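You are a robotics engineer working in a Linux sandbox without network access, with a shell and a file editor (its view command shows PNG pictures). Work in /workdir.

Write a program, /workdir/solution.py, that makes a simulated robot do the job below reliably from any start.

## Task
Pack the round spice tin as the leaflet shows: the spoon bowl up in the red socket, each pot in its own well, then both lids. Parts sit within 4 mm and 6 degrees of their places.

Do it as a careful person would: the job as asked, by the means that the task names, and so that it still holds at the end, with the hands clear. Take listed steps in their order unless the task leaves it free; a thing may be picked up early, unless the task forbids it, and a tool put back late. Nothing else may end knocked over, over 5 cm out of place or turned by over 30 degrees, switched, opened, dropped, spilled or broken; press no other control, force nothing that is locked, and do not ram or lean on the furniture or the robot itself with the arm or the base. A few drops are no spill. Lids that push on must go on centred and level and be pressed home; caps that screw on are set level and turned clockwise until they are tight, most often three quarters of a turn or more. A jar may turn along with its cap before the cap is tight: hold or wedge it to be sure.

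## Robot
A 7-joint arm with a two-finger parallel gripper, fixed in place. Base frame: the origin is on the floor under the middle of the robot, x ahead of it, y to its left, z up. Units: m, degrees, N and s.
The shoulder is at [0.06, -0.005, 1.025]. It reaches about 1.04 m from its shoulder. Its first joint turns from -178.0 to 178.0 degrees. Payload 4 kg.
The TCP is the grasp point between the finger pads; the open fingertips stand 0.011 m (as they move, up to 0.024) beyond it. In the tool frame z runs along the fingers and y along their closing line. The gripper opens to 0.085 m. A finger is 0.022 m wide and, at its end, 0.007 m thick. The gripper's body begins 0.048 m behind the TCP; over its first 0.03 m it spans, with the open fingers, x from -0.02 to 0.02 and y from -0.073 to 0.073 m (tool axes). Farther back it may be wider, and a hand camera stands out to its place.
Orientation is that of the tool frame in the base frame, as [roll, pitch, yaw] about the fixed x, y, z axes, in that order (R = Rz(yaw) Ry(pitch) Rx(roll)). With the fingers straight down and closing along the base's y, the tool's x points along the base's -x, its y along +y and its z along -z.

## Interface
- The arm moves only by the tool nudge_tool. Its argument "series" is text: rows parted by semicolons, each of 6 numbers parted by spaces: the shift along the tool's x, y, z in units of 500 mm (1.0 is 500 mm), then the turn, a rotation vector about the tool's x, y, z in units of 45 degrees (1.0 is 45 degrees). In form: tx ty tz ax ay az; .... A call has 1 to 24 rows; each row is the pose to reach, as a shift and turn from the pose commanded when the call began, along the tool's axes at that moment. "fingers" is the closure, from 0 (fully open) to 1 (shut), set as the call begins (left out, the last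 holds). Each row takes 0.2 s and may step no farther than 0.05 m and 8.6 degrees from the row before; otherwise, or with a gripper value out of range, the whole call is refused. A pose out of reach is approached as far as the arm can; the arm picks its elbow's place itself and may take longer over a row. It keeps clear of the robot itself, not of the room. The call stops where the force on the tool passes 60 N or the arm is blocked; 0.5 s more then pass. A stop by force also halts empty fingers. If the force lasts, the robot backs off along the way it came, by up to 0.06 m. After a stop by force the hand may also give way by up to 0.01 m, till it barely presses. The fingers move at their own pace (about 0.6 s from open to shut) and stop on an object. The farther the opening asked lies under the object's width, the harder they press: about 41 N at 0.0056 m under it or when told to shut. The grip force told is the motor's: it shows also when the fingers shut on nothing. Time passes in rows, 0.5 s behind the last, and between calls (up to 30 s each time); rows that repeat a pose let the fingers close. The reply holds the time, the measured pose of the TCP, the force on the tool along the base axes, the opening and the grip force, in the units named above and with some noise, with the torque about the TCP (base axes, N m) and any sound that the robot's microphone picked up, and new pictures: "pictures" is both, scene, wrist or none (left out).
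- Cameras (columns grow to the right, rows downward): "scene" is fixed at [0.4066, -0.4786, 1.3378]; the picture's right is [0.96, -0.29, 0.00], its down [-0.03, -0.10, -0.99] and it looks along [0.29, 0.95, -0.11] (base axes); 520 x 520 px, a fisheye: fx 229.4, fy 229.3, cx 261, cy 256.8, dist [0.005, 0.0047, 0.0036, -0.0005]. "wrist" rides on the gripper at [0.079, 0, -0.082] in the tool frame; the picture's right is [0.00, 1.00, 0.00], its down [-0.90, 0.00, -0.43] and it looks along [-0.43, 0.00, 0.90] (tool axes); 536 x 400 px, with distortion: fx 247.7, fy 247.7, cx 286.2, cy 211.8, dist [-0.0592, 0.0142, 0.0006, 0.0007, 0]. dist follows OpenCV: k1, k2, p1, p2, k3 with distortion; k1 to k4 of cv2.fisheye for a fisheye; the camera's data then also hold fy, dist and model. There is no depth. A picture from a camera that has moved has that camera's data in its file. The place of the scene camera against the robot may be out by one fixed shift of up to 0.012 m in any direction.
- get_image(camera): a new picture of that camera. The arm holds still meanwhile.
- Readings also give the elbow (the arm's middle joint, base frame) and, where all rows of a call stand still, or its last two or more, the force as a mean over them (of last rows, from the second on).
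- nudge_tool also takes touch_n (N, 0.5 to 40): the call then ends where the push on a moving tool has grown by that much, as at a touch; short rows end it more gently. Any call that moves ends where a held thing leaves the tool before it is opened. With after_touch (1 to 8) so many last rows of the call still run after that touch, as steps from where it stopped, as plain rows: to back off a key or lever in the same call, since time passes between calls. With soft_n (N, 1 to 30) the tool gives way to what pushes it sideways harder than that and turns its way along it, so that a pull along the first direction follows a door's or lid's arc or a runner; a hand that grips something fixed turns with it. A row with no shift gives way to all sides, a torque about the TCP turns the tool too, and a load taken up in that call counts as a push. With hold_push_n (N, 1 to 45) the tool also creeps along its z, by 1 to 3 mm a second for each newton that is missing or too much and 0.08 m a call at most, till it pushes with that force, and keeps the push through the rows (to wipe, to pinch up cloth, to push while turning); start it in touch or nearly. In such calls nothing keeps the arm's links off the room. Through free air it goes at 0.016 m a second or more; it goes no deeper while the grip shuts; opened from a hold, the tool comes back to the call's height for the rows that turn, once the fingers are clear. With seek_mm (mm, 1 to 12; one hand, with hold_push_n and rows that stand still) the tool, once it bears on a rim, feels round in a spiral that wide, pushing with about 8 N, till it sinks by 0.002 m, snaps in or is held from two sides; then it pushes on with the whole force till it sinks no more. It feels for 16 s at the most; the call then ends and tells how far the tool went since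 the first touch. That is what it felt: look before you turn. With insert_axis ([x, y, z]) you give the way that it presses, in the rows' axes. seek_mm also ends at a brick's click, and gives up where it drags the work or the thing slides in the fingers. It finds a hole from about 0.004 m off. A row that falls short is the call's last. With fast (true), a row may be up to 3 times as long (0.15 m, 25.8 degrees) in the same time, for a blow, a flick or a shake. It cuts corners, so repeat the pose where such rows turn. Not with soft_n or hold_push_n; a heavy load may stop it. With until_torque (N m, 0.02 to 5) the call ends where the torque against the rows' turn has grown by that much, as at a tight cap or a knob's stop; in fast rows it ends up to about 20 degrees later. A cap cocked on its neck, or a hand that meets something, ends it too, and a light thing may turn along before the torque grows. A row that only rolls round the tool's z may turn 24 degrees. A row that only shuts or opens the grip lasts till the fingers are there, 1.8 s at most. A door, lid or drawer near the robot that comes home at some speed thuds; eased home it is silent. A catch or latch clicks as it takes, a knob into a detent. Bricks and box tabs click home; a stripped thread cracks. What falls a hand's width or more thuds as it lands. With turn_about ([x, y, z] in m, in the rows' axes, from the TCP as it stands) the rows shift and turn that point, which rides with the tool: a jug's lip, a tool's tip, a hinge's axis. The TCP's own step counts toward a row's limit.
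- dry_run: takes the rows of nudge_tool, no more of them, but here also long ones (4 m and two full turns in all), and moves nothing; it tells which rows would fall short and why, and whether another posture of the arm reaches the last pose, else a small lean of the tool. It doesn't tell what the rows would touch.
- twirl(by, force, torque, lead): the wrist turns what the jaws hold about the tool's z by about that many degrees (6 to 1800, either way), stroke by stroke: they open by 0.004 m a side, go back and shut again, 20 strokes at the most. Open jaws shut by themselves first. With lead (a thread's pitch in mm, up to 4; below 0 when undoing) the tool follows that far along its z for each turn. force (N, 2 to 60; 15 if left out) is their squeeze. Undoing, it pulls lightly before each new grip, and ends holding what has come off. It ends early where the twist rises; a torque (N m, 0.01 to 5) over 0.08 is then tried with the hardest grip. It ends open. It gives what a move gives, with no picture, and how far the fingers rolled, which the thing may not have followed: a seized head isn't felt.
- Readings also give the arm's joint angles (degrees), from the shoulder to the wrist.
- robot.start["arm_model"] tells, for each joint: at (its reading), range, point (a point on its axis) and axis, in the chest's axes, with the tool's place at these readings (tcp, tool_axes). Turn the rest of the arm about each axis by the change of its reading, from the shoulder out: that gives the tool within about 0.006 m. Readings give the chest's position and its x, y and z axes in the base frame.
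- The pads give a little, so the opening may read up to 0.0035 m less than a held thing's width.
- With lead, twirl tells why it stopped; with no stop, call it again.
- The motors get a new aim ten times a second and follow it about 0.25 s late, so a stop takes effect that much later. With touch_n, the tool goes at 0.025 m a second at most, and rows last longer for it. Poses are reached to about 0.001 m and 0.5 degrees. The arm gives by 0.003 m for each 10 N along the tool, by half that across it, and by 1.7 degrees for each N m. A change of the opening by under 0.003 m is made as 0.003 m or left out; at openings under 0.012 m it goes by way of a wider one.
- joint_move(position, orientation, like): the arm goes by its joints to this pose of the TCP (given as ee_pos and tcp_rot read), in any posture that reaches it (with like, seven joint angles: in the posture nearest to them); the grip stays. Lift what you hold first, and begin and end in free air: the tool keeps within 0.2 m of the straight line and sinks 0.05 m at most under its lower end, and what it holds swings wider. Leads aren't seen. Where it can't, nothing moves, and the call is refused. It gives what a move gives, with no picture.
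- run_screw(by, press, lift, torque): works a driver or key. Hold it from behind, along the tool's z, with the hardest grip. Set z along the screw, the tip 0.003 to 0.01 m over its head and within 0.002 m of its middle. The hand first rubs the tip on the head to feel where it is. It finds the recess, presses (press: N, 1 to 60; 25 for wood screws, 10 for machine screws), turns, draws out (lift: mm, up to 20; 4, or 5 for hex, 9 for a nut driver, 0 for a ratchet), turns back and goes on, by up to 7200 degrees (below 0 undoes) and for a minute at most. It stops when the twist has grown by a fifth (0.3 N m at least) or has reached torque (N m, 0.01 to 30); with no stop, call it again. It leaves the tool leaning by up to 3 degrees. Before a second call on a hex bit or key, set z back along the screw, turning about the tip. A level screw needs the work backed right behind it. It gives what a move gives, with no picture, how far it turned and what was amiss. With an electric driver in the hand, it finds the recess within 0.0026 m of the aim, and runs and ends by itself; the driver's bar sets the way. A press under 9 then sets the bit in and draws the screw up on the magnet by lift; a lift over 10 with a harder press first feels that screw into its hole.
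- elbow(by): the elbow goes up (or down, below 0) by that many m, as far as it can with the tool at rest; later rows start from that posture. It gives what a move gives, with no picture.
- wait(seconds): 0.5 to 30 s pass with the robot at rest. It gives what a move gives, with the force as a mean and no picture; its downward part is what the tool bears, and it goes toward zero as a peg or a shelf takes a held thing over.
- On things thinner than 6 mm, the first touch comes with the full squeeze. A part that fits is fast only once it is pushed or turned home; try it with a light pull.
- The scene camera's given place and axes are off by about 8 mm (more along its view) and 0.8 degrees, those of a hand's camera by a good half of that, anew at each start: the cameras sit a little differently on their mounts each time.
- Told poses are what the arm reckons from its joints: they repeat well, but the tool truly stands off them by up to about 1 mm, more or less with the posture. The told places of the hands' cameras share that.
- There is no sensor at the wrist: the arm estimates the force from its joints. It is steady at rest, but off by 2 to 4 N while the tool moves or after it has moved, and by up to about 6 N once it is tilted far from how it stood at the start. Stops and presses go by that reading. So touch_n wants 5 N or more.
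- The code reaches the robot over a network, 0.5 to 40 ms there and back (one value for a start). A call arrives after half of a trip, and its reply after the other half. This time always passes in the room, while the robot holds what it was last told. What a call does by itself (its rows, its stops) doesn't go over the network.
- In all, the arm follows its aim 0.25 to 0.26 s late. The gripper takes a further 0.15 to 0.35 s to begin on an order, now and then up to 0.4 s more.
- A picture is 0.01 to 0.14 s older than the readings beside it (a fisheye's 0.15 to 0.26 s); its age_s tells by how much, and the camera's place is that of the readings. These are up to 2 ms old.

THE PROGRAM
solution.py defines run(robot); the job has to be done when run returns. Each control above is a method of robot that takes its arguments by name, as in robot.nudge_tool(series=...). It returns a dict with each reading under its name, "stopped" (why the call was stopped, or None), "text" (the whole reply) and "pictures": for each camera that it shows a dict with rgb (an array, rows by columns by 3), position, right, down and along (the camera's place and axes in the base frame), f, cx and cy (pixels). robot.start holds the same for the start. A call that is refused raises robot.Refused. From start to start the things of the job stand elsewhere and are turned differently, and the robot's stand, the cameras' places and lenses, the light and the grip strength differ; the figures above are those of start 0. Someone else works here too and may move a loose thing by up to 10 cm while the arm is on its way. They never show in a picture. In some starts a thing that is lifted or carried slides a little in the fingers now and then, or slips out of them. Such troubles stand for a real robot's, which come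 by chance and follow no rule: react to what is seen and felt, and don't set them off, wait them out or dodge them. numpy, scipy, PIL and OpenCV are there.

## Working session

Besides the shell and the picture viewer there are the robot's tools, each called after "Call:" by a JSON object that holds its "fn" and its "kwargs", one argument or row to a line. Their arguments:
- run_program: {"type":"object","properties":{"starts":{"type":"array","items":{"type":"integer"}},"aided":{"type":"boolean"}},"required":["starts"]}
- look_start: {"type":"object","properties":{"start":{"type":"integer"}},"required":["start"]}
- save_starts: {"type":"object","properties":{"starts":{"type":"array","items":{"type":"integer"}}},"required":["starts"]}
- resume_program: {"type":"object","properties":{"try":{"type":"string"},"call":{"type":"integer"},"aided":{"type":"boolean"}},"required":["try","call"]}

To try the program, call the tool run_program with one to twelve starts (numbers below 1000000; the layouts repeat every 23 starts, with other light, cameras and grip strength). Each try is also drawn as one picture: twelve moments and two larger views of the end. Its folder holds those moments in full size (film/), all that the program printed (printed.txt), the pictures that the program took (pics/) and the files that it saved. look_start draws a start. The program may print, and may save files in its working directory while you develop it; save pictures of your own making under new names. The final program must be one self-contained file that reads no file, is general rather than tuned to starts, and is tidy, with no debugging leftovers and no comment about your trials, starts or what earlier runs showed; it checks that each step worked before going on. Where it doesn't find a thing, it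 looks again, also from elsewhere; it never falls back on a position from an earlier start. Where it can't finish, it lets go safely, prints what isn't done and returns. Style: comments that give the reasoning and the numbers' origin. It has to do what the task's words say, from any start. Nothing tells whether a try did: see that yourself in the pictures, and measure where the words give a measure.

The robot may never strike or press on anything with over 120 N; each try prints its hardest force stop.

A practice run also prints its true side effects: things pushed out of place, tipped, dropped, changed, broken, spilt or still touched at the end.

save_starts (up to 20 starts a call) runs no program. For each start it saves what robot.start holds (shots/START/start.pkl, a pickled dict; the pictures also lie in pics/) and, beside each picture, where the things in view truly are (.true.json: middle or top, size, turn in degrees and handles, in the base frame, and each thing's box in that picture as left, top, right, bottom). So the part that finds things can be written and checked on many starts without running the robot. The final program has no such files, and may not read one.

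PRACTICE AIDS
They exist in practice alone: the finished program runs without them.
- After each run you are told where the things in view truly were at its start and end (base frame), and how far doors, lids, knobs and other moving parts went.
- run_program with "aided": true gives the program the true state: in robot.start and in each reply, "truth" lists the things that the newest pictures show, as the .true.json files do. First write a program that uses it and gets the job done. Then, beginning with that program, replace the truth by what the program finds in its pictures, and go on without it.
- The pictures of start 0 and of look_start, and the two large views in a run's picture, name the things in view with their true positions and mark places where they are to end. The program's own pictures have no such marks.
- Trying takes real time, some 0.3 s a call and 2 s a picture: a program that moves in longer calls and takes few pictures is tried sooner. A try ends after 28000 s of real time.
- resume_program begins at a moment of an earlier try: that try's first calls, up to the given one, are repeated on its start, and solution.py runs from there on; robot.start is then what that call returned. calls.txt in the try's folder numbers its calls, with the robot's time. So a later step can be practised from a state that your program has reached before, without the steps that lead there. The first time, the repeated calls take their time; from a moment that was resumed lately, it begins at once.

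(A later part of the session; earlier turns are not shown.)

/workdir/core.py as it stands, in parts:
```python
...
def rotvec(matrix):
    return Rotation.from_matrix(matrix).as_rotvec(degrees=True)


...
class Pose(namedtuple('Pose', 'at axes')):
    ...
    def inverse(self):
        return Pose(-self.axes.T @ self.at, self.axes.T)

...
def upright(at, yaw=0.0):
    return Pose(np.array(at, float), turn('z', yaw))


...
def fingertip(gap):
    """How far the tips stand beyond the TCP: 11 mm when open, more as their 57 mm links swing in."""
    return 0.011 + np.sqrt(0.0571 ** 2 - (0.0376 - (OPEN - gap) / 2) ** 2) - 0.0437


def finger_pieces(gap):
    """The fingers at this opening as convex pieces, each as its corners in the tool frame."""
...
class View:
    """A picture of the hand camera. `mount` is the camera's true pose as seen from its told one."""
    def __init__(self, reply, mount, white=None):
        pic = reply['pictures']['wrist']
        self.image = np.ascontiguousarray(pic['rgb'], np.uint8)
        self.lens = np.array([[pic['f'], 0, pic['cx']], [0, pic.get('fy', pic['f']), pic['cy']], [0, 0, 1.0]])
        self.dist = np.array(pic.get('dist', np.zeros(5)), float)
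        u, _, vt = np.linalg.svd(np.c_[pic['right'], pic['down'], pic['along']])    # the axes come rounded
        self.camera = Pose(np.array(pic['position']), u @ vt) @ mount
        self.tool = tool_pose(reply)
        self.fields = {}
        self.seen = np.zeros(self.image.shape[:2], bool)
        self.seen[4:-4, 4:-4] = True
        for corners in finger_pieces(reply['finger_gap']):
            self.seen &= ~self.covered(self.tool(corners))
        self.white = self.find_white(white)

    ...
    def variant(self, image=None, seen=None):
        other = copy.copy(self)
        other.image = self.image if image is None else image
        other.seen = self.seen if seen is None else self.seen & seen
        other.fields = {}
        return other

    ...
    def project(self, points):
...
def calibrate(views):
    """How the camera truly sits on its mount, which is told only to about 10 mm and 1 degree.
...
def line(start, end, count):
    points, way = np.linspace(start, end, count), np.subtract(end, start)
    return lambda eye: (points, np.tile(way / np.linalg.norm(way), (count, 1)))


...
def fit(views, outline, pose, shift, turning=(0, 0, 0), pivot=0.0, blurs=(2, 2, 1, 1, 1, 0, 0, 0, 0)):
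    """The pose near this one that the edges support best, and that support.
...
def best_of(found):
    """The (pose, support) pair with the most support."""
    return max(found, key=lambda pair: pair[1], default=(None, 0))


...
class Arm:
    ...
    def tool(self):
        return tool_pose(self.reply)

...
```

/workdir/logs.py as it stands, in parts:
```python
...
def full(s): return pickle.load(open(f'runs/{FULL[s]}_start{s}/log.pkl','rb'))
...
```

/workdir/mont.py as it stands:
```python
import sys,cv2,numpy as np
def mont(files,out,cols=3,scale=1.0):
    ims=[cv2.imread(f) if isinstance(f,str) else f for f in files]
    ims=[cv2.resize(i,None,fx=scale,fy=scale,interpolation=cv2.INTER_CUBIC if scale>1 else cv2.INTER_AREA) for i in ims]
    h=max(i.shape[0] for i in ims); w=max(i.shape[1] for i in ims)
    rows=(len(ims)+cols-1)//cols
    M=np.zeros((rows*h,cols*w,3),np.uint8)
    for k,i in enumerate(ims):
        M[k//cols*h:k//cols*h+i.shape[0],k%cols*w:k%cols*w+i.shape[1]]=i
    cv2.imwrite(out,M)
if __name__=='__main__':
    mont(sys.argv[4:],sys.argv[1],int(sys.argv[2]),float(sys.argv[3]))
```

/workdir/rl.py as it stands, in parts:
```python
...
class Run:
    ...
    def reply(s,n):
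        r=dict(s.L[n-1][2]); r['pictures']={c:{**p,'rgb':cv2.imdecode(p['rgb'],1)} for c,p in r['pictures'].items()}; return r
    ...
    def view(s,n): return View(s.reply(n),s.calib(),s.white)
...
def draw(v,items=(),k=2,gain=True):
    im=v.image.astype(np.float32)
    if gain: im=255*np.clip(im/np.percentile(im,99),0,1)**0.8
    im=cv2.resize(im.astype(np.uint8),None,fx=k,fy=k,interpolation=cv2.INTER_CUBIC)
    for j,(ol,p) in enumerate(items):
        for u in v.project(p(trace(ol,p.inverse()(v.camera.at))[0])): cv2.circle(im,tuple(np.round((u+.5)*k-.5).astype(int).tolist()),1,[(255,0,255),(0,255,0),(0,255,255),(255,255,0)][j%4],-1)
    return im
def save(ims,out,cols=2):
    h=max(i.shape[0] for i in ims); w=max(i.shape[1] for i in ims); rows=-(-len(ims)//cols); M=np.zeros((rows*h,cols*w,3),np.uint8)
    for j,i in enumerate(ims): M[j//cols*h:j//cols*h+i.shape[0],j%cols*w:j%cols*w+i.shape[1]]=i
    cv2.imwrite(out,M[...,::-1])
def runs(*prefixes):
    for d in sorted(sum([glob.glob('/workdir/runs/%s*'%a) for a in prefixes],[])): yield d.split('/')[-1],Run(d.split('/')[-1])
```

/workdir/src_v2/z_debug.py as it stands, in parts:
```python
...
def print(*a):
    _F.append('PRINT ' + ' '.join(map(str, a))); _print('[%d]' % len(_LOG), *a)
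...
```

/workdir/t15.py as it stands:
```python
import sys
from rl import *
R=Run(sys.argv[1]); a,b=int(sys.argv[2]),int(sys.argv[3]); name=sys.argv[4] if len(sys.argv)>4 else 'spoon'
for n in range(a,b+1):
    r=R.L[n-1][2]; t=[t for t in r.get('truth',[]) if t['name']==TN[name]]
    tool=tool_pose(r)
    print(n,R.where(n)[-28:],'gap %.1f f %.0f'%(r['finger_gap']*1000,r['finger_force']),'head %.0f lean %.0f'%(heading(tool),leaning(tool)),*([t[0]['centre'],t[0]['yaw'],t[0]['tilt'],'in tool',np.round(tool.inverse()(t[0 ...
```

```bash
cd /workdir && sed -n 14,75p runs/020_start18/full.txt | cut -c1-190; python t15.py 020_start18 14 32
```

```text
   orient_tin True [-0.3 -0.2 -0.7] tilt 0/0 yaw -90.0/-90.0
   find spoon True [ 0.   0.8 -0.7] tilt 0/2
   find red True [ 0.2 -0.3 -2.1] tilt 0/0
   find clear lid True [0.6 0.2 0.7] tilt 0/0
   find steel lid True [ 0.  -0.3  0.6] tilt 0/0
13 pick>locate>look_down>move t48.2 [0.6132, -0.1173, 0.9821] gap85.3 F[1.4, 0.1, 1.0]   PIC
   find spoon True [ 0.   1.1 -0.7] tilt 0/2
   plan_grasp spoon lean -10 twist 11 gap 0.038
14 pick>move t50.3 [0.677, -0.1276, 0.9568] gap38.4 F[-0.4, 0.3, 0.4]   
15 pick>move t51.8 [0.6771, -0.1281, 0.8853] gap38.4 F[0.6, 1.2, 0.1]   PIC
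      fit confirm 0.41 [-0.5 -1.5  0. ] [0. 0. 0.]
   confirm spoon True [-0.5 -0.4 -0.7] tilt 0/2
16 pick>move t52.8 [0.6767, -0.1298, 0.8768] gap38.4 F[-0.1, -0.5, 0.2]   
17 pick>feel t55.0 [0.6767, -0.1292, 0.8531] gap38.4 F[-0.6, -0.4, 1.3]   
18 pick>grip>fingers t56.9 [0.6766, -0.1294, 0.8537] gap14.9 F[-1.0, -0.2, 1.4]   
19 pick>lift>move t58.8 [0.6768, -0.1289, 0.9572] gap14.9 F[-1.1, 0.3, 0.1]   
20 place>line_up>move t61.0 [0.5474, 0.0244, 0.9567] gap14.9 F[0.4, -0.4, 0.5]   PIC
      fit follow_load 0.60 [-0.   0.2 -0.1] [ 1.5 -0.8 -0. ]
   follow_load spoon True [-0.5  0.1 -0.8] tilt 2/1
      fit follow_tin 0.79 [-0.3 -0.2 -0.1] [0. 0. 0.]
   follow_tin True [-0.   0.1 -0.7] tilt 0/0
21 place>move t62.0 [0.5482, 0.0237, 0.9574] gap14.9 F[0.3, 1.2, 0.4]   
22 place>feel t67.2 [0.5476, 0.0243, 0.886] gap14.0 F[0.0, -0.5, 0.9]   
23 place>move t68.3 [0.5477, 0.0243, 0.8863] gap14.0 F[-0.1, -0.6, 0.8]   PIC
      fit follow_load 0.64 [-0.  -0.9  0.1] [ 0.   0.9 -0. ]
   follow_load spoon True [-0.9 -0.7 -1. ] tilt 1/1
      fit follow_tin 0.75 [0.5 0.3 0.1] [0. 0. 0.]
   follow_tin True [-0.5 -0.2 -0.7] tilt 0/0
24 place>move t69.3 [0.5465, 0.0252, 0.8835] gap14.0 F[-0.6, 0.4, 0.6]   
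25 place>feel t71.9 [0.5474, 0.0245, 0.855] gap14.0 F[0.4, 1.1, 1.2]   
26 place>let_go>fingers t73.6 [0.5474, 0.0245, 0.855] gap23.6 F[0.4, 1.0, 1.3]   
27 place>let_go>lift>move t75.1 [0.5473, 0.0242, 0.923] gap23.6 F[-0.2, 0.9, -0.7]   
28 settle_spoon>locate_tin>look_down>move t76.7 [0.562, 0.0216, 0.9463] gap84.8 F[0.0, -0.4, 0.2]   PIC
      fit orient_tin 0.47 [-0.1 -0.1  0. ] [0. 0. 0.]
   orient_tin True [-0.1 -0.  -0.7] tilt 0/0 yaw -90.0/-90.0
29 settle_spoon>move t78.3 [0.5476, 0.023, 0.9216] gap84.8 F[-0.2, 0.3, 1.2]   PIC
      fit follow_tin 0.76 [-0.2  0.1  0.1] [0. 0. 0.]
   follow_tin True [ 0.1 -0.2 -0.7] tilt 0/0
   settle_spoon True x 1.1 y 0.8 tilt 5 yaw -37
30 pick>locate>look_down>move t80.4 [0.4593, 0.1793, 0.9668] gap84.8 F[0.4, -1.1, -0.2]   PIC
   find red True [-0.2  0.3 -3.1] tilt 0/0
   plan_grasp red lean 0 twist 0 gap 0.037
31 pick>move t82.1 [0.5093, 0.202, 0.9603] gap37.2 F[-1.5, -0.6, -0.4]   
32 pick>move t83.8 [0.5106, 0.2019, 0.8824] gap37.2 F[-0.9, 0.6, 0.8]   PIC
      fit confirm 0.63 [ 0.1 -0.   1.9] [0. 0. 0.]
   confirm red True [-0.1  0.2 -1.2] tilt 0/0
33 pick>move t84.8 [0.5101, 0.2028, 0.8757] gap37.2 F[0.2, -0.2, 0.9]   
34 pick>feel t87.0 [0.5098, 0.2024, 0.8513] gap37.2 F[0.4, -0.1, 1.6]   
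35 pick>grip>fingers t89.3 [0.5094, 0.2022, 0.8523] gap14.9 F[0.1, 0.1, 0.8]   
36 pick>lift>move t91.2 [0.5097, 0.2027, 0.9607] gap14.9 F[0.3, -0.8, -1.0]   
37 place>line_up>move t93.6 [0.671, -0.0062, 0.9609] gap14.9 F[0.1, 0.8, -0.5]   PIC
      fit follow_load 0.50 [ 0.1 -0.2  0. ] [0. 0. 0.]
      fit follow_load 0.52 [ 0.1 -0.2  0.3] [-0.1 -0.6 -0. ]
   follow_load red True [ 0.5 -0.7 -1.6] tilt 0/0
      fit follow_tin 0.73 [ 0.2 -0.1  0.1] [0. 0. 0.]
   follow_tin True [-0.1 -0.1 -0.7] tilt 0/0
38 place>move t94.6 [0.6694, -0.0059, 0.962] gap14.9 F[0.4, 0.5, -0.8]   
39 place>feel t99.8 [0.6706, -0.0053, 0.8754] gap14.9 F[-0.3, -0.9, 1.1]   
40 place>move t100.7 [0.671, -0.0063, 0.8744] gap14.9 F[0.4, 0.2, 0.4]   
41 place>feel t103.1 [0.6705, -0.0062, 0.8563] gap14.9 F[-0.1, -0.2, 2.4] stopped in row 8: the force on the tool changed by as much as was asked; the commanded pose now lies on the row's li
42 place>let_go>fingers t105.0 [0.6705, -0.0062, 0.8563] gap21.6 F[0.0, -0.2, 2.1]   
43 place>let_go>lift>move t106.5 [0.6703, -0.0071, 0.9205] gap21.6 F[0.6, -0.2, -0.5]   
14 pick>move gap 38.4 f 0 head -0 lean -10 [0.668, -0.129, 0.822] -90.0 2 in tool [ 14.1   1.9 134.4]
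15 pick>move gap 38.4 f 0 head -0 lean -10 [0.668, -0.129, 0.822] -90.0 2 in tool [ 2.3  0.7 63.9]
16 pick>move gap 38.4 f 0 head -0 lean -10 [0.668, -0.129, 0.822] -90.0 2 in tool [ 1.1 -0.9 55.5]
17 pick>feel gap 38.4 f 0 head -0 lean -10 [0.668, -0.129, 0.822] -90.0 2 in tool [-3.3 -0.1 32.1]
18 pick>grip>fingers gap 14.9 f 38 head -0 lean -10 [0.668, -0.129, 0.822] -90.0 1 in tool [-3.1 -0.3 32.7]
19 pick>lift>move gap 14.9 f 39 head -0 lean -10 [0.669, -0.128, 0.926] -90.0 1 in tool [-2.4 -0.8 32.1]
20 place>line_up>move gap 14.9 f 39 head -0 lean -10 [0.539, 0.025, 0.925] -90.0 1 in tool [-2.9 -0.5 32.7]
21 place>move gap 14.9 f 39 head -0 lean -10 [0.54, 0.023, 0.926] -90.0 1 in tool [-2.4 -0.1 32.4]
22 place>feel gap 14.0 f 39 head -0 lean -11 [0.539, 0.024, 0.855] -104.0 1 in tool [-2.7 -0.3 32.1]
23 place>move gap 14.0 f 39 head -0 lean -11 [0.539, 0.024, 0.855] -104.0 1 in tool [-2.8 -0.3 32.4]
24 place>move gap 14.0 f 39 head 0 lean -10 [0.538, 0.024, 0.852] -104.0 1 in tool [-3.   0.5 32.5]
25 place>feel gap 14.0 f 39 head -0 lean -10 [0.54, 0.023, 0.824] -105.0 1 in tool [-2.1  0.7 31.8]
26 place>let_go>fingers gap 23.6 f 0 head -0 lean -10 [0.539, 0.023, 0.822] -127.0 5 in tool [-2.7  0.6 34. ]
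27 place>let_go>lift>move gap 23.6 f 0 head -0 lean -10 [0.539, 0.023, 0.822] -127.0 5 in tool [  8.7  -1.6 101. ]
28 on>locate_tin>look_down>move gap 84.8 f 0 head 3 lean 13 [0.539, 0.023, 0.822] -127.0 5 in tool [-51.1  -2.7 115.6]
29 settle_spoon>move gap 84.8 f 0 head 0 lean -10 [0.539, 0.023, 0.822] -127.0 5 in tool [ 8.8  0.3 99.6]
30 pick>locate>look_down>move gap 84.8 f 0 head 24 lean 13 [0.539, 0.023, 0.822] -127.0 5 in tool [-25.8 175.  143. ]
31 pick>move gap 37.2 f 0 head 25 lean -0 [0.539, 0.023, 0.822] -127.0 5 in tool [-48.2 174.8 138.5]
32 pick>move gap 37.2 f 0 head 25 lean 0 [0.539, 0.023, 0.822] -127.0 5 in tool [-48.6 174.8  59.6]
```

```bash
cd /workdir && for s in 18 19 13 2 20 21; do echo == $s; grep -n -B3 -A1 "^   confirm.*False" runs/020_start$s/full.txt | cut -c1-170; grep "fit confirm 0.[34]" -A1 runs/020_start$s/full.txt | cut -c1-150; done
```

```text
== 18
186-95 pick>move t217.3 [0.5591, -0.1022, 0.9609] gap36.4 F[-0.3, -0.6, -0.4]   
187-96 pick>move t219.1 [0.5587, -0.1025, 0.8814] gap36.4 F[0.8, -0.2, 1.6]   PIC
188-      fit confirm 0.38 [-0.1 -0.2  1.6] [0. 0. 0.]
189:   confirm green False [-16.7  62.   -3.5] tilt 0/0
190-PRINT green: it was not where it had been seen
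      fit confirm 0.41 [-0.5 -1.5  0. ] [0. 0. 0.]
   confirm spoon True [-0.5 -0.4 -0.7] tilt 0/2
--
      fit confirm 0.38 [-0.1 -0.2  1.6] [0. 0. 0.]
   confirm green False [-16.7  62.   -3.5] tilt 0/0
== 19
147-77 pick>move t172.1 [0.6845, 0.4536, 0.9606] gap36.7 F[1.0, -2.2, 0.7]   
148-78 pick>move t173.6 [0.6826, 0.4532, 0.8863] gap36.7 F[0.4, 0.2, -1.3]   PIC
149-      fit confirm 0.35 [-0.   0.1  0.4] [0. 0. 0.]
150:   confirm brown False [-5.  68.9 -1. ] tilt 0/0
151-PRINT brown: it was not where it had been seen
      fit confirm 0.36 [-1.  -1.4  0. ] [0. 0. 0.]
   confirm spoon True [-3.5 -0.5 -3. ] tilt 0/2
--
      fit confirm 0.35 [-0.   0.1  0.4] [0. 0. 0.]
   confirm brown False [-5.  68.9 -1. ] tilt 0/0
== 13
317-149 pick>move t336.7 [0.5658, 0.5993, 0.9288] gap37.6 F[-0.9, -1.7, 0.1]   
318-150 pick>move t338.4 [0.5664, 0.599, 0.851] gap37.6 F[-1.0, 0.0, 0.2]   PIC
319-      fit confirm 0.52 [-0.  0.  0.] [0. 0. 0.]
320:   confirm clear lid False [ 3.6 62.6 -0.5] tilt 0/0
321-PRINT clear lid: it was not where it had been seen
      fit confirm 0.43 [-1.2 -1.2  0. ] [0. 0. 0.]
   confirm spoon True [-1.6 -1.3 -0.3] tilt 0/2
== 2
      fit confirm 0.37 [ 0.1 -1.9  0. ] [0. 0. 0.]
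   confirm spoon True [ 0.4 -0.4  2.4] tilt 0/2
== 20
      fit confirm 0.41 [-1. -2.  0.] [0. 0. 0.]
   confirm spoon True [-1.6 -0.9 -1.6] tilt 0/2
== 21
      fit confirm 0.43 [ 0.2 -1.5  0. ] [0. 0. 0.]
   confirm spoon True [ 0.6 -0.6  1.2] tilt 0/2
```

```bash
cd /workdir && for s in 19 2 20 21 13; do echo == $s; sed -n 11,45p runs/020_start$s/full.txt | grep -v "^[0-9]" | cut -c1-120; done
```

```text
== 19
      fit orient_tin 0.47 [-0.1 -0.1  0.1] [ 0.   0.  -0.1]
   orient_tin True [-1.7 -0.5 -3. ] tilt 0/0 yaw -90.1/-90.0
   find spoon True [-2.8  1.3 -3. ] tilt 0/2
   find red True [-2.3 -0.6 -3.1] tilt 0/0
   find clear lid True [-2.4 -1.7  0.5] tilt 0/0
   find steel lid True [-2.4  1.  -0.1] tilt 0/0
   find spoon True [-2.4  0.8 -3. ] tilt 0/2
   plan_grasp spoon lean -10 twist -8 gap 0.038
      fit confirm 0.36 [-1.  -1.4  0. ] [0. 0. 0.]
   confirm spoon True [-3.5 -0.5 -3. ] tilt 0/2
      fit follow_load 0.64 [-0.  -0.   0.5] [ 2.2 -0.1 -0. ]
   follow_load spoon True [-4.  -0.3 -2.1] tilt 2/2
      fit follow_tin 0.77 [1.1 0.2 0.6] [0. 0. 0.]
   follow_tin True [-2.8 -0.7 -3. ] tilt 0/0
      fit follow_load 0.61 [-0.  -0.3  0.2] [-0.4 -1.3  0. ]
   follow_load spoon True [-3.5 -0.9 -2.7] tilt 1/1
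      fit follow_tin 0.76 [-0.2 -0.1  0.8] [0. 0. 0.]
   follow_tin True [-2.6 -0.6 -3. ] tilt 0/0
== 2
      fit orient_tin 0.51 [0.  0.1 0.1] [ 0.   0.  -0.5]
   orient_tin True [0.4 0.4 2.4] tilt 0/0 yaw 86.5/86.0
   find spoon True [-0.2  2.1  2.4] tilt 0/2
   find red True [-0.6  1.4  1.3] tilt 0/0
   find clear lid True [-0.4  1.3  4.2] tilt 0/0
   find steel lid True [0.5 0.7 1.9] tilt 0/0
   find spoon True [0.2 1.5 2.4] tilt 0/2
   plan_grasp spoon lean -10 twist -3 gap 0.038
      fit confirm 0.37 [ 0.1 -1.9  0. ] [0. 0. 0.]
   confirm spoon True [ 0.4 -0.4  2.4] tilt 0/2
      fit follow_load 0.55 [-0.  -0.3 -1.1] [2.3 0.7 0. ]
   follow_load spoon True [0.6 0.4 1. ] tilt 2/2
      fit follow_tin 0.80 [-0.9  0.1 -0.4] [0. 0. 0.]
   follow_tin True [-0.5  0.6  2.4] tilt 0/0
      fit follow_load 0.65 [-0.   0.2  0.4] [-0.4 -1.2 -0. ]
   follow_load spoon True [-0.   0.7  1.8] tilt 1/1
      fit follow_tin 0.76 [ 0.2 -0.2 -0.6] [0. 0. 0.]
   follow_tin True [-0.3  0.3  2.4] tilt 0/0
== 20
      fit orient_tin 0.46 [-0.1 -0.1  0.1] [ 0.   0.  -0.2]
   orient_tin True [-0.4 -0.4 -1.6] tilt 0/0 yaw -90.2/-90.0
   find spoon True [-0.9  1.1 -1.6] tilt 0/2
   find red True [-0.5  0.5 -2.6] tilt 0/0
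   find clear lid True [-0.2  0.3  0.3] tilt 0/0
   find steel lid True [-0.5 -0.4 -0.3] tilt 0/0
   find spoon True [-0.6  1.1 -1.6] tilt 0/2
   plan_grasp spoon lean -10 twist 11 gap 0.038
      fit confirm 0.41 [-1. -2.  0.] [0. 0. 0.]
   confirm spoon True [-1.6 -0.9 -1.6] tilt 0/2
      fit follow_load 0.56 [-0.  -0.3  0.3] [ 1.6 -0.7 -0. ]
   follow_load spoon True [-1.9 -0.5 -1. ] tilt 2/1
      fit follow_tin 0.74 [0.4 0.  0.4] [0. 0. 0.]
   follow_tin True [-0.8 -0.4 -1.6] tilt 0/0
      fit follow_load 0.59 [ 0.   0.2 -0.1] [ 0.4 -0.9 -0. ]
   follow_load spoon True [-1.5 -0.1 -1.5] tilt 1/1
      fit follow_tin 0.74 [ 0.2 -0.1  0.1] [0. 0. 0.]
   follow_tin True [-1.  -0.3 -1.6] tilt 0/0
== 21
      fit orient_tin 0.47 [-0.1 -0.2  0.1] [0.  0.  0.1]
   orient_tin True [ 0.3 -0.1  1.2] tilt 0/0 yaw -89.9/-90.0
   find spoon True [-0.1  1.1  1.2] tilt 0/2
   find red True [-0.2  1.1 -0.7] tilt 0/0
   find clear lid True [0.1 1.1 1.9] tilt 0/0
   find steel lid True [ 0.4 -0.5  1.1] tilt 0/0
   find spoon True [0.4 0.9 1.2] tilt 0/2
   plan_grasp spoon lean 0 twist 2 gap 0.038
      fit confirm 0.43 [ 0.2 -1.5  0. ] [0. 0. 0.]
   confirm spoon True [ 0.6 -0.6  1.2] tilt 0/2
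      fit follow_load 0.67 [-0.  -0.6 -0.8] [ 1.3 -0.   0. ]
   follow_load spoon True [ 0.5 -0.1  0.2] tilt 1/1
      fit follow_tin 0.78 [-0.4  0.   0.1] [0. 0. 0.]
   follow_tin True [ 0.7 -0.1  1.2] tilt 0/0
      fit follow_load 0.66 [-0.   0.5  0.6] [-0.4 -0.4  0. ]
   follow_load spoon True [-0.  -0.4  1.3] tilt 1/0
      fit follow_tin 0.81 [ 0.3  0.  -0.2] [0. 0. 0.]
   follow_tin True [ 0.4 -0.2  1.2] tilt 0/0
== 13
      fit orient_tin 0.50 [-0.  -0.1 -0. ] [ 0.   0.  -0.1]
   orient_tin True [-0.2 -1.1 -0.3] tilt 0/0 yaw -90.1/-90.0
   find spoon True [-0.9 -0.8 -0.3] tilt 0/2
   find red True [ 0.5 -0.6 -3.4] tilt 0/0
   find clear lid True [ 1.1 -0.5 -0.4] tilt 0/0
   find steel lid True [-0.6 -1.4  1.3] tilt 0/0
   find spoon True [-0.5 -0.1 -0.3] tilt 0/2
   plan_grasp spoon lean -10 twist -7 gap 0.038
      fit confirm 0.43 [-1.2 -1.2  0. ] [0. 0. 0.]
   confirm spoon True [-1.6 -1.3 -0.3] tilt 0/2
      fit follow_load 0.66 [ 0.  -0.3 -0.9] [ 1.7 -0.7 -0. ]
   follow_load spoon True [-2.  -0.9 -1.5] tilt 2/2
      fit follow_tin 0.82 [0.  0.2 0.1] [0. 0. 0.]
   follow_tin True [-0.2 -1.3 -0.3] tilt 0/0
      fit follow_load 0.65 [-0.   0.2  0.4] [ 0.1 -0.1 -0. ]
   follow_load spoon True [-1.6 -0.9 -0.7] tilt 0/1
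      fit follow_tin 0.80 [-0.  -0.   0.4] [0. 0. 0.]
   follow_tin True [-0.2 -1.3 -0.3] tilt 0/0
```

```bash
cd /workdir && for d in runs/01[345678]* runs/020*; do echo -n "$d "; grep -m1 "^   orient_tin" $d/full.txt | cut -c1-70 | tr '\n' ' '; grep -m1 "^   confirm red" $d/full.txt | cut -c1-50| tr '\n' ' '; echo; done | awk '!s[substr($1,9)]++'; cat > t25.py <<'E'
import sys
from rl import *
import core
for name,R in runs(*sys.argv[1:]):
    I=upright((0,0,0)); w=View(R.reply(R.pics[0]),I).white
    V=[View(R.reply(n),I,w) for n in R.pics[:10]]
    m,k=calibrate(V); print(name,k,m.at*1000,rotvec(m.axes), 'f',V[0].lens[0,0], 'mean',V[0].image.mean().round())
    for j in range(0,10):
        m2,k=calibrate(V[:j]+V[j+1:]); print('   -',j,k,(m2.at-m.at)*1000,rotvec(m2.axes)-rotvec(m.axes))
E
python t25.py 020_start19 020_start2
```

```text
runs/013_start0    orient_tin True [-0.9  0.2 -0.5] tilt 0/0 yaw -89.9/-90.0    confirm red True [-0.6  0.1 -1.1] tilt 0/0 
runs/013_start2    orient_tin True [0.4 0.3 0.9] tilt 0/0 yaw 86.4/86.0    confirm red True [0.2 0.8 0.5] tilt 0/0 
runs/013_start7    orient_tin True [-0.1  0.2  0.3] tilt 0/0 yaw -90.0/-90.0    confirm red True [-0.   0.4 -0.6] tilt 0/0 
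runs/014_start1    orient_tin True [0.  0.1 1.3] tilt 0/0 yaw -94.1/-94.0    confirm red True [-0.1  0.1 -0.6] tilt 0/0 
runs/014_start10    orient_tin True [ 0.6 -0.3 -0.1] tilt 0/0 yaw -90.0/-90.0    confirm red True [ 0.2  0.  -1.5] tilt 0/0 
runs/014_start11    orient_tin True [-1.4 -0.2 -3.2] tilt 0/0 yaw -89.8/-90.0    confirm red True [-1.4 -0.4 -4.1] tilt 0/0 
runs/014_start12    orient_tin True [ 0.4  0.5 -0.7] tilt 0/0 yaw -90.0/-90.0    confirm red True [-0.3  0.9 -2.1] tilt 0/0 
runs/014_start13    orient_tin True [-0.2 -1.2 -0.9] tilt 0/0 yaw -90.1/-90.0    confirm red True [ 0.2 -0.6 -1.6] tilt 0/0 
runs/014_start14    orient_tin True [ 0.5 -0.9 -1.2] tilt 0/0 yaw -90.0/-90.0    confirm red True [ 0.1 -0.6 -2.9] tilt 0/0 
runs/014_start15    orient_tin True [-0.1  0.3 -0.5] tilt 0/0 yaw -89.8/-90.0    confirm red True [-0.6  1.1 -1.2] tilt 0/0 
runs/014_start16    orient_tin True [0.3 0.7 1.4] tilt 0/0 yaw -90.1/-90.0    confirm red True [ 0.1  0.9 -0.4] tilt 0/0 
runs/014_start3    orient_tin True [0.8 0.3 0.6] tilt 0/0 yaw 2.8/3.0    confirm red True [0.8 0.8 0. ] tilt 0/0 
runs/014_start4    orient_tin True [-0.4  0.   0.2] tilt 0/0 yaw -89.9/-90.0    confirm red True [-0.2 -0.1 -1.8] tilt 0/0 
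runs/014_start6    orient_tin True [-0.1 -0.6  0.2] tilt 0/0 yaw -90.1/-90.0    confirm red True [-0.1 -0.5 -1.8] tilt 0/0 
runs/014_start8    orient_tin True [-0.5  0.2 -0.3] tilt 0/0 yaw -89.9/-90.0    confirm red False [-36.7 -57.4  -2.3] tilt 0/0 
runs/015_start17    orient_tin True [-0.1 -0.6  0.1] tilt 0/0 yaw -90.0/-90.0 
runs/015_start9    orient_tin True [0.1 0.9 0. ] tilt 0/0 yaw -89.9/-90.0 
runs/020_start18    orient_tin True [-0.3 -0.2 -0.7] tilt 0/0 yaw -90.0/-90.0    confirm red True [-0.1  0.2 -1.2] tilt 0/0 
runs/020_start19    orient_tin True [-1.7 -0.5 -3. ] tilt 0/0 yaw -90.1/-90.0    confirm red True [-1.8 -0.7 -2.5] tilt 0/0 
runs/020_start20    orient_tin True [-0.4 -0.4 -1.6] tilt 0/0 yaw -90.2/-90.0    confirm red True [-0.1  0.1 -2.6] tilt 0/0 
runs/020_start21    orient_tin True [ 0.3 -0.1  1.2] tilt 0/0 yaw -89.9/-90.0    confirm red True [ 0.6  0.1 -0.4] tilt 0/0 
020_start19 2613 [-3.44 -2.03  3.82] [-0.02  0.37 -0.34] f 247.7 mean 88.0
   - 0 1833 [-0.12 -0.22  0.94] [-0.01  0.    0.02]
   - 1 2053 [ 0.2  -0.01  0.07] [ 0.   -0.02  0.01]
   - 2 2101 [-0.09  0.01 -0.35] [-0.01  0.    0.05]
   - 3 2062 [ 0.05 -0.05  0.69] [ 0.01 -0.    0.  ]
   - 4 1890 [ 0.03  0.03 -0.5 ] [-0.    0.02 -0.02]
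   - 5 2186 [-0.32 -0.09 -0.04] [-0.01  0.01 -0.01]
   - 6 2318 [ 0.07  0.14 -0.47] [ 0.01 -0.   -0.03]
   - 7 2480 [-0.02 -0.    0.06] [ 0.    0.   -0.01]
   - 8 1928 [ 0.   -0.08  0.38] [ 0.   -0.    0.02]
   - 9 2068 [-0.2   0.31 -0.88] [ 0.01  0.01 -0.01]
020_start2 1127 [-3.42  0.34  1.06] [ 0.21 -0.05 -0.38] f 247.7 mean 96.0
   - 0 784 [ 0.01 -0.11  0.41] [ 0.   -0.01  0.02]
   - 1 896 [-0.04 -0.02 -0.18] [-0.01 -0.    0.03]
   - 2 994 [-0.   -0.06  0.29] [-0.    0.   -0.01]
   - 3 824 [ 0.04  0.09 -0.09] [ 0.01 -0.    0.01]
   - 4 869 [ 0.06  0.03 -0.34] [-0.   -0.01  0.  ]
   - 5 879 [-0.07 -0.1  -0.27] [-0.01  0.01 -0.  ]
   - 6 989 [ 0.   -0.05  0.44] [ 0.    0.   -0.02]
   - 7 1108 [-0.01 -0.06  0.33] [-0.    0.   -0.01]
   - 8 797 [ 0.05  0.02 -0.06] [-0.    0.   -0.01]
   - 9 869 [-0.17  0.18 -0.06] [0.02 0.01 0.02]
020_start20 1844 [-3.56  3.26 -1.74] [-0.56  0.33  0.31] f 247.7 mean 72.0
   - 0 1288 [ 0.07 -0.09  0.25] [-0. -0. -0.]
   - 1 1487 [ 0.   -0.03 -0.14] [-0.01  0.   -0.01]
   - 2 1507 [0.04 0.01 0.17] [ 0.01  0.01 -0.06]
   - 3 1469 [-0.02  0.09 -0.23] [ 0. -0.  0.]
   - 4 1328 [-0.06  0.06 -0.43] [-0.    0.01 -0.01]
   - 5 1508 [-0.01 -0.02  0.41] [-0.   -0.    0.02]
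   - 6 1602 [ 0.03 -0.06  0.31] [-0. -0.  0.]
   - 7 1777 [ 0.01 -0.03  0.08] [-0.  0. -0.]
   - 8 1399 [ 0.02 -0.04 -0.46] [-0.   -0.02  0.03]
   - 9 1417 [-0.14 -0.02  0.23] [0.02 0.02 0.04]
020_start21 3194 [ 0.19 -1.5  -1.65] [ 0.28  0.2  -0.09] f 247.7 mean 103.0
   - 0 2329 [ 0.15 -0.16  0.41] [-0.01 -0.01  0.  ]
   - 1 2659 [-0.05 -0.02  0.29] [0.   0.   0.01]
   - 2 2642 [ 0.01  0.04 -0.27] [ 0.    0.   -0.02]
   - 3 2619 [-0.02  0.02 -0.36] [-0.  0. -0.]
   - 4 2510 [-0.06  0.06  0.01] [ 0.  0. -0.]
   - 5 2414 [ 0.01 -0.14  0.58] [ 0.   -0.01  0.03]
   - 6 2593 [0.12 0.31 0.19] [ 0.01 -0.   -0.01]
   - 7 2560 [-0.17  0.02 -0.13] [0.   0.01 0.  ]
   - 8 2970 [-0.    0.07 -0.3 ] [0. 0. 0.]
   - 9 2271 [0.17 0.17 0.09] [ 0.01 -0.01  0.  ]
```

```bash
cd /workdir && cat > t26.py <<'E'
from rl import *
ims=[]
for nm in ('020_start19','020_start21'):
    R=Run(nm); V=[R.view(n) for n in R.pics[:10]]
    v=V[0].variant(image=np.median([v.image for v in V],0).astype(np.uint8))
    im=draw(v,[],3)
    for c in finger_pieces(0.085)[:2]:
        for u in v.project(v.tool(c)): cv2.circle(im,tuple(np.round((u+.5)*3-.5).astype(int).tolist()),2,(255,0,255),-1)
    ims.append(im[750:,350:1350]); print([R.reply(n)['finger_gap'] for n in R.pics[:10]])
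save(ims,'v/a.png',1)
E
python t26.py
```

```text
[0.0851, 0.0851, 0.0851, 0.0851, 0.0851, 0.0851, 0.0851, 0.0851, 0.0851, 0.0851]
[0.0852, 0.0852, 0.0852, 0.0852, 0.0852, 0.0852, 0.0852, 0.0852, 0.0852, 0.0852]
```

View /workdir/v/a.png

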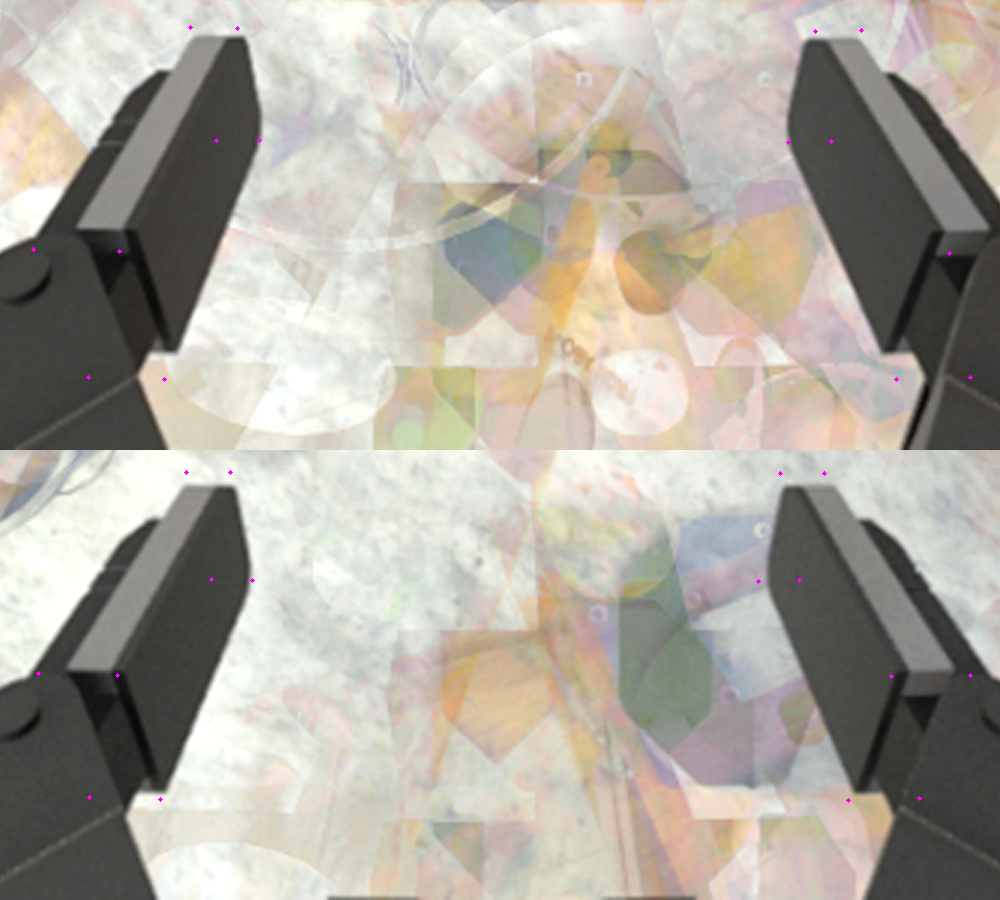

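```bash
cd /workdir && cat > t26.py <<'E'
from rl import *
import re
def pads(gap):
    y,z=gap/2,fingertip(gap)
    out=[]
    for s in (1,-1):
        c=[(0.011,s*(y+0.0065),z-0.035),(0.011,s*(y+0.0065),z),(0.011,s*y,z),(-0.011,s*y,z),(-0.011,s*y,z-0.035)]
        out+=[line(np.add(a,np.subtract(b,a)*0.1),np.add(b,np.subtract(a,b)*0.1),12) for a,b in zip(c,c[1:])]
    return out
seen=set(); rows=[]
for nm,R in runs('013','014','015','020'):
    V=[R.view(n) for n in R.pics[:10]]
    v=V[0].variant(image=np.median([v.image for v in V],0).astype(np.uint8)); v.seen=np.ones_like(v.seen)
    p,s=fit([v],pads(R.reply(R.pics[0])['finger_gap']),v.tool,0.002)
    off=(v.tool.inverse()@p).at*1000
    e=np.array(re.search(r'orient_tin True \[(.*?)\]',open(R.dir+'/full.txt').read()).group(1).split(),float)
    print(nm,'%.2f'%s,off,'tin err',e); rows.append(np.r_[off,e])
rows=np.array(rows); print(rows.mean(0),rows.std(0)); print(np.corrcoef(rows.T)); print((rows[:,2]+rows[:,5]).mean(),(rows[:,2]+rows[:,5]).std())
E
python t26.py
```

```text
013_start0 0.61 [ 0.14 -0.19  0.69] tin err [-0.9  0.2 -0.5]
013_start2 0.58 [0.09 0.27 0.66] tin err [0.4 0.3 0.9]
013_start7 0.64 [-0.2   0.18 -2.46] tin err [-0.1  0.2  0.3]
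014_start1 0.67 [ 0.19 -0.03 -3.22] tin err [0.  0.1 1.3]
014_start10 0.61 [0.24 0.52 1.4 ] tin err [ 0.6 -0.3 -0.1]
014_start11 0.62 [-1.26 -0.08  1.02] tin err [-1.4 -0.2 -3.2]
014_start12 0.66 [ 0.28  0.44 -1.74] tin err [ 0.4  0.5 -0.7]
014_start13 0.61 [-0.49  0.3  -1.07] tin err [-0.2 -1.2 -0.9]
014_start14 0.70 [-0.14  0.56 -1.06] tin err [ 0.5 -0.9 -1.2]
014_start15 0.66 [-0.23  0.2  -1.45] tin err [-0.1  0.3 -0.5]
014_start16 0.68 [ 0.99  0.24 -1.16] tin err [0.3 0.7 1.4]
014_start3 0.63 [ 0.48 -0.1  -1.68] tin err [0.8 0.3 0.6]
014_start4 0.56 [-0.33 -0.13 -2.05] tin err [-0.4  0.   0.2]
014_start6 0.64 [-0.14  0.41 -2.38] tin err [-0.1 -0.6  0.2]
014_start8 0.68 [-0.14  0.44 -2.2 ] tin err [-0.5  0.2 -0.3]
015_start1 0.66 [ 0.07 -0.42 -1.98] tin err [-0.1  0.4  0.1]
015_start10 0.61 [0.44 0.42 1.79] tin err [ 0.2  0.  -0.1]
015_start13 0.63 [-0.04  0.07  0.66] tin err [-0.4 -0.7  0.1]
015_start17 0.60 [ 0.14  0.23 -2.57] tin err [-0.1 -0.6  0.1]
015_start2 0.60 [-0.23  0.2   1.17] tin err [0.1 0.3 0.4]
015_start9 0.67 [ 0.04 -0.03  1.22] tin err [0.1 0.9 0. ]
020_start13 0.61 [-0.32  0.26 -1.84] tin err [-0.2 -1.1 -0.3]
020_start18 0.62 [-0.16  0.33 -1.45] tin err [-0.3 -0.2 -0.7]
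020_start19 0.64 [-0.81  0.07 -0.47] tin err [-1.7 -0.5 -3. ]
020_start2 0.58 [ 0.46  0.07 -0.76] tin err [0.4 0.4 2.4]
020_start20 0.61 [-1.07  0.   -0.28] tin err [-0.4 -0.4 -1.6]
020_start21 0.63 [ 0.23  0.68 -3.1 ] tin err [ 0.3 -0.1  1.2]
[-0.07  0.18 -0.9  -0.1  -0.07 -0.14] [0.47 0.25 1.46 0.55 0.53 1.18]
[[ 1.    0.19 -0.12  0.71  0.47  0.79]
 [ 0.19  1.   -0.09  0.37 -0.3   0.08]
 [-0.12 -0.09  1.   -0.11  0.1  -0.27]
 [ 0.71  0.37 -0.11  1.    0.26  0.7 ]
 [ 0.47 -0.3   0.1   0.26  1.    0.41]
 [ 0.79  0.08 -0.27  0.7   0.41  1.  ]]
-1.045125662944654 1.613848524405717
```

```bash
cd /workdir && cat > t26b.py <<'E'
exec(open('t26.py').read().split('seen=set()')[0])
rows=[];ims=[]
for nm,R in runs('013','014','015','020'):
    V=[R.view(n) for n in R.pics[:10]]
    v=V[0].variant(image=np.median([v.image for v in V],0).astype(np.uint8)); v.seen=np.ones_like(v.seen)
    ol=pads(R.reply(R.pics[0])['finger_gap'])
    sight=v.tool.inverse()(v.camera.at)-[0,0,0.0]; sight/=-np.linalg.norm(sight)
    p,s=best_of(fit([v],ol,v.tool@upright(sight*d/1000),0.0007,blurs=(1,1,0,0,0,0)) for d in range(-5,5))
    off=(v.tool.inverse()@p).at*1000
    e=np.array(re.search(r'orient_tin True \[(.*?)\]',open(R.dir+'/full.txt').read()).group(1).split(),float)
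    print(nm,'%.2f'%s,off,'tin err',e); rows.append(np.r_[off,e])
    if nm in('013_start0','013_start7'): ims.append(draw(v,[(ol,p)],4)[1000:1550,500:1800])
rows=np.array(rows); print(rows.mean(0),rows.std(0)); print((rows[:,2]+rows[:,5]).mean(),(rows[:,2]+rows[:,5]).std()); save(ims,'v/a.png',1)
E
python t26b.py
```

```text
013_start0 0.61 [ 0.12 -0.19  0.72] tin err [-0.9  0.2 -0.5]
013_start2 0.58 [0.05 0.27 0.64] tin err [0.4 0.3 0.9]
013_start7 0.64 [-0.04  0.16 -3.22] tin err [-0.1  0.2  0.3]
014_start1 0.67 [ 0.21 -0.01 -3.22] tin err [0.  0.1 1.3]
014_start10 0.61 [0.19 0.52 1.34] tin err [ 0.6 -0.3 -0.1]
014_start11 0.62 [-1.24 -0.1   0.97] tin err [-1.4 -0.2 -3.2]
014_start12 0.66 [ 0.3   0.43 -1.74] tin err [ 0.4  0.5 -0.7]
014_start13 0.63 [-0.42  0.28  1.71] tin err [-0.2 -1.2 -0.9]
014_start14 0.70 [-0.14  0.56 -1.07] tin err [ 0.5 -0.9 -1.2]
014_start15 0.66 [-0.22  0.22 -1.46] tin err [-0.1  0.3 -0.5]
014_start16 0.68 [ 0.99  0.24 -1.16] tin err [0.3 0.7 1.4]
014_start3 0.64 [ 0.73 -0.1  -2.42] tin err [0.8 0.3 0.6]
014_start4 0.56 [ 0.04 -0.18  0.23] tin err [-0.4  0.   0.2]
014_start6 0.65 [-0.15  0.38 -2.39] tin err [-0.1 -0.6  0.2]
014_start8 0.68 [-0.09  0.42 -2.27] tin err [-0.5  0.2 -0.3]
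015_start1 0.66 [ 0.06 -0.41 -1.94] tin err [-0.1  0.4  0.1]
015_start10 0.61 [0.36 0.41 1.85] tin err [ 0.2  0.  -0.1]
015_start13 0.63 [-0.04  0.06  0.67] tin err [-0.4 -0.7  0.1]
015_start17 0.61 [0.18 0.11 0.85] tin err [-0.1 -0.6  0.1]
015_start2 0.60 [-0.25  0.2   1.16] tin err [0.1 0.3 0.4]
015_start9 0.67 [ 0.04 -0.03  1.2 ] tin err [0.1 0.9 0. ]
020_start13 0.64 [-0.22  0.25  0.96] tin err [-0.2 -1.1 -0.3]
020_start18 0.62 [-0.08  0.28 -1.55] tin err [-0.3 -0.2 -0.7]
020_start19 0.64 [-0.81  0.06 -0.46] tin err [-1.7 -0.5 -3. ]
020_start2 0.58 [ 0.46  0.07 -0.77] tin err [0.4 0.4 2.4]
020_start20 0.62 [-0.68 -0.04  1.76] tin err [-0.4 -0.4 -1.6]
020_start21 0.63 [ 0.29  0.68 -3.19] tin err [ 0.3 -0.1  1.2]
[-0.01  0.17 -0.47 -0.1  -0.07 -0.14] [0.44 0.25 1.66 0.55 0.53 1.18]
-0.6180194723240277 1.692103996716586
```

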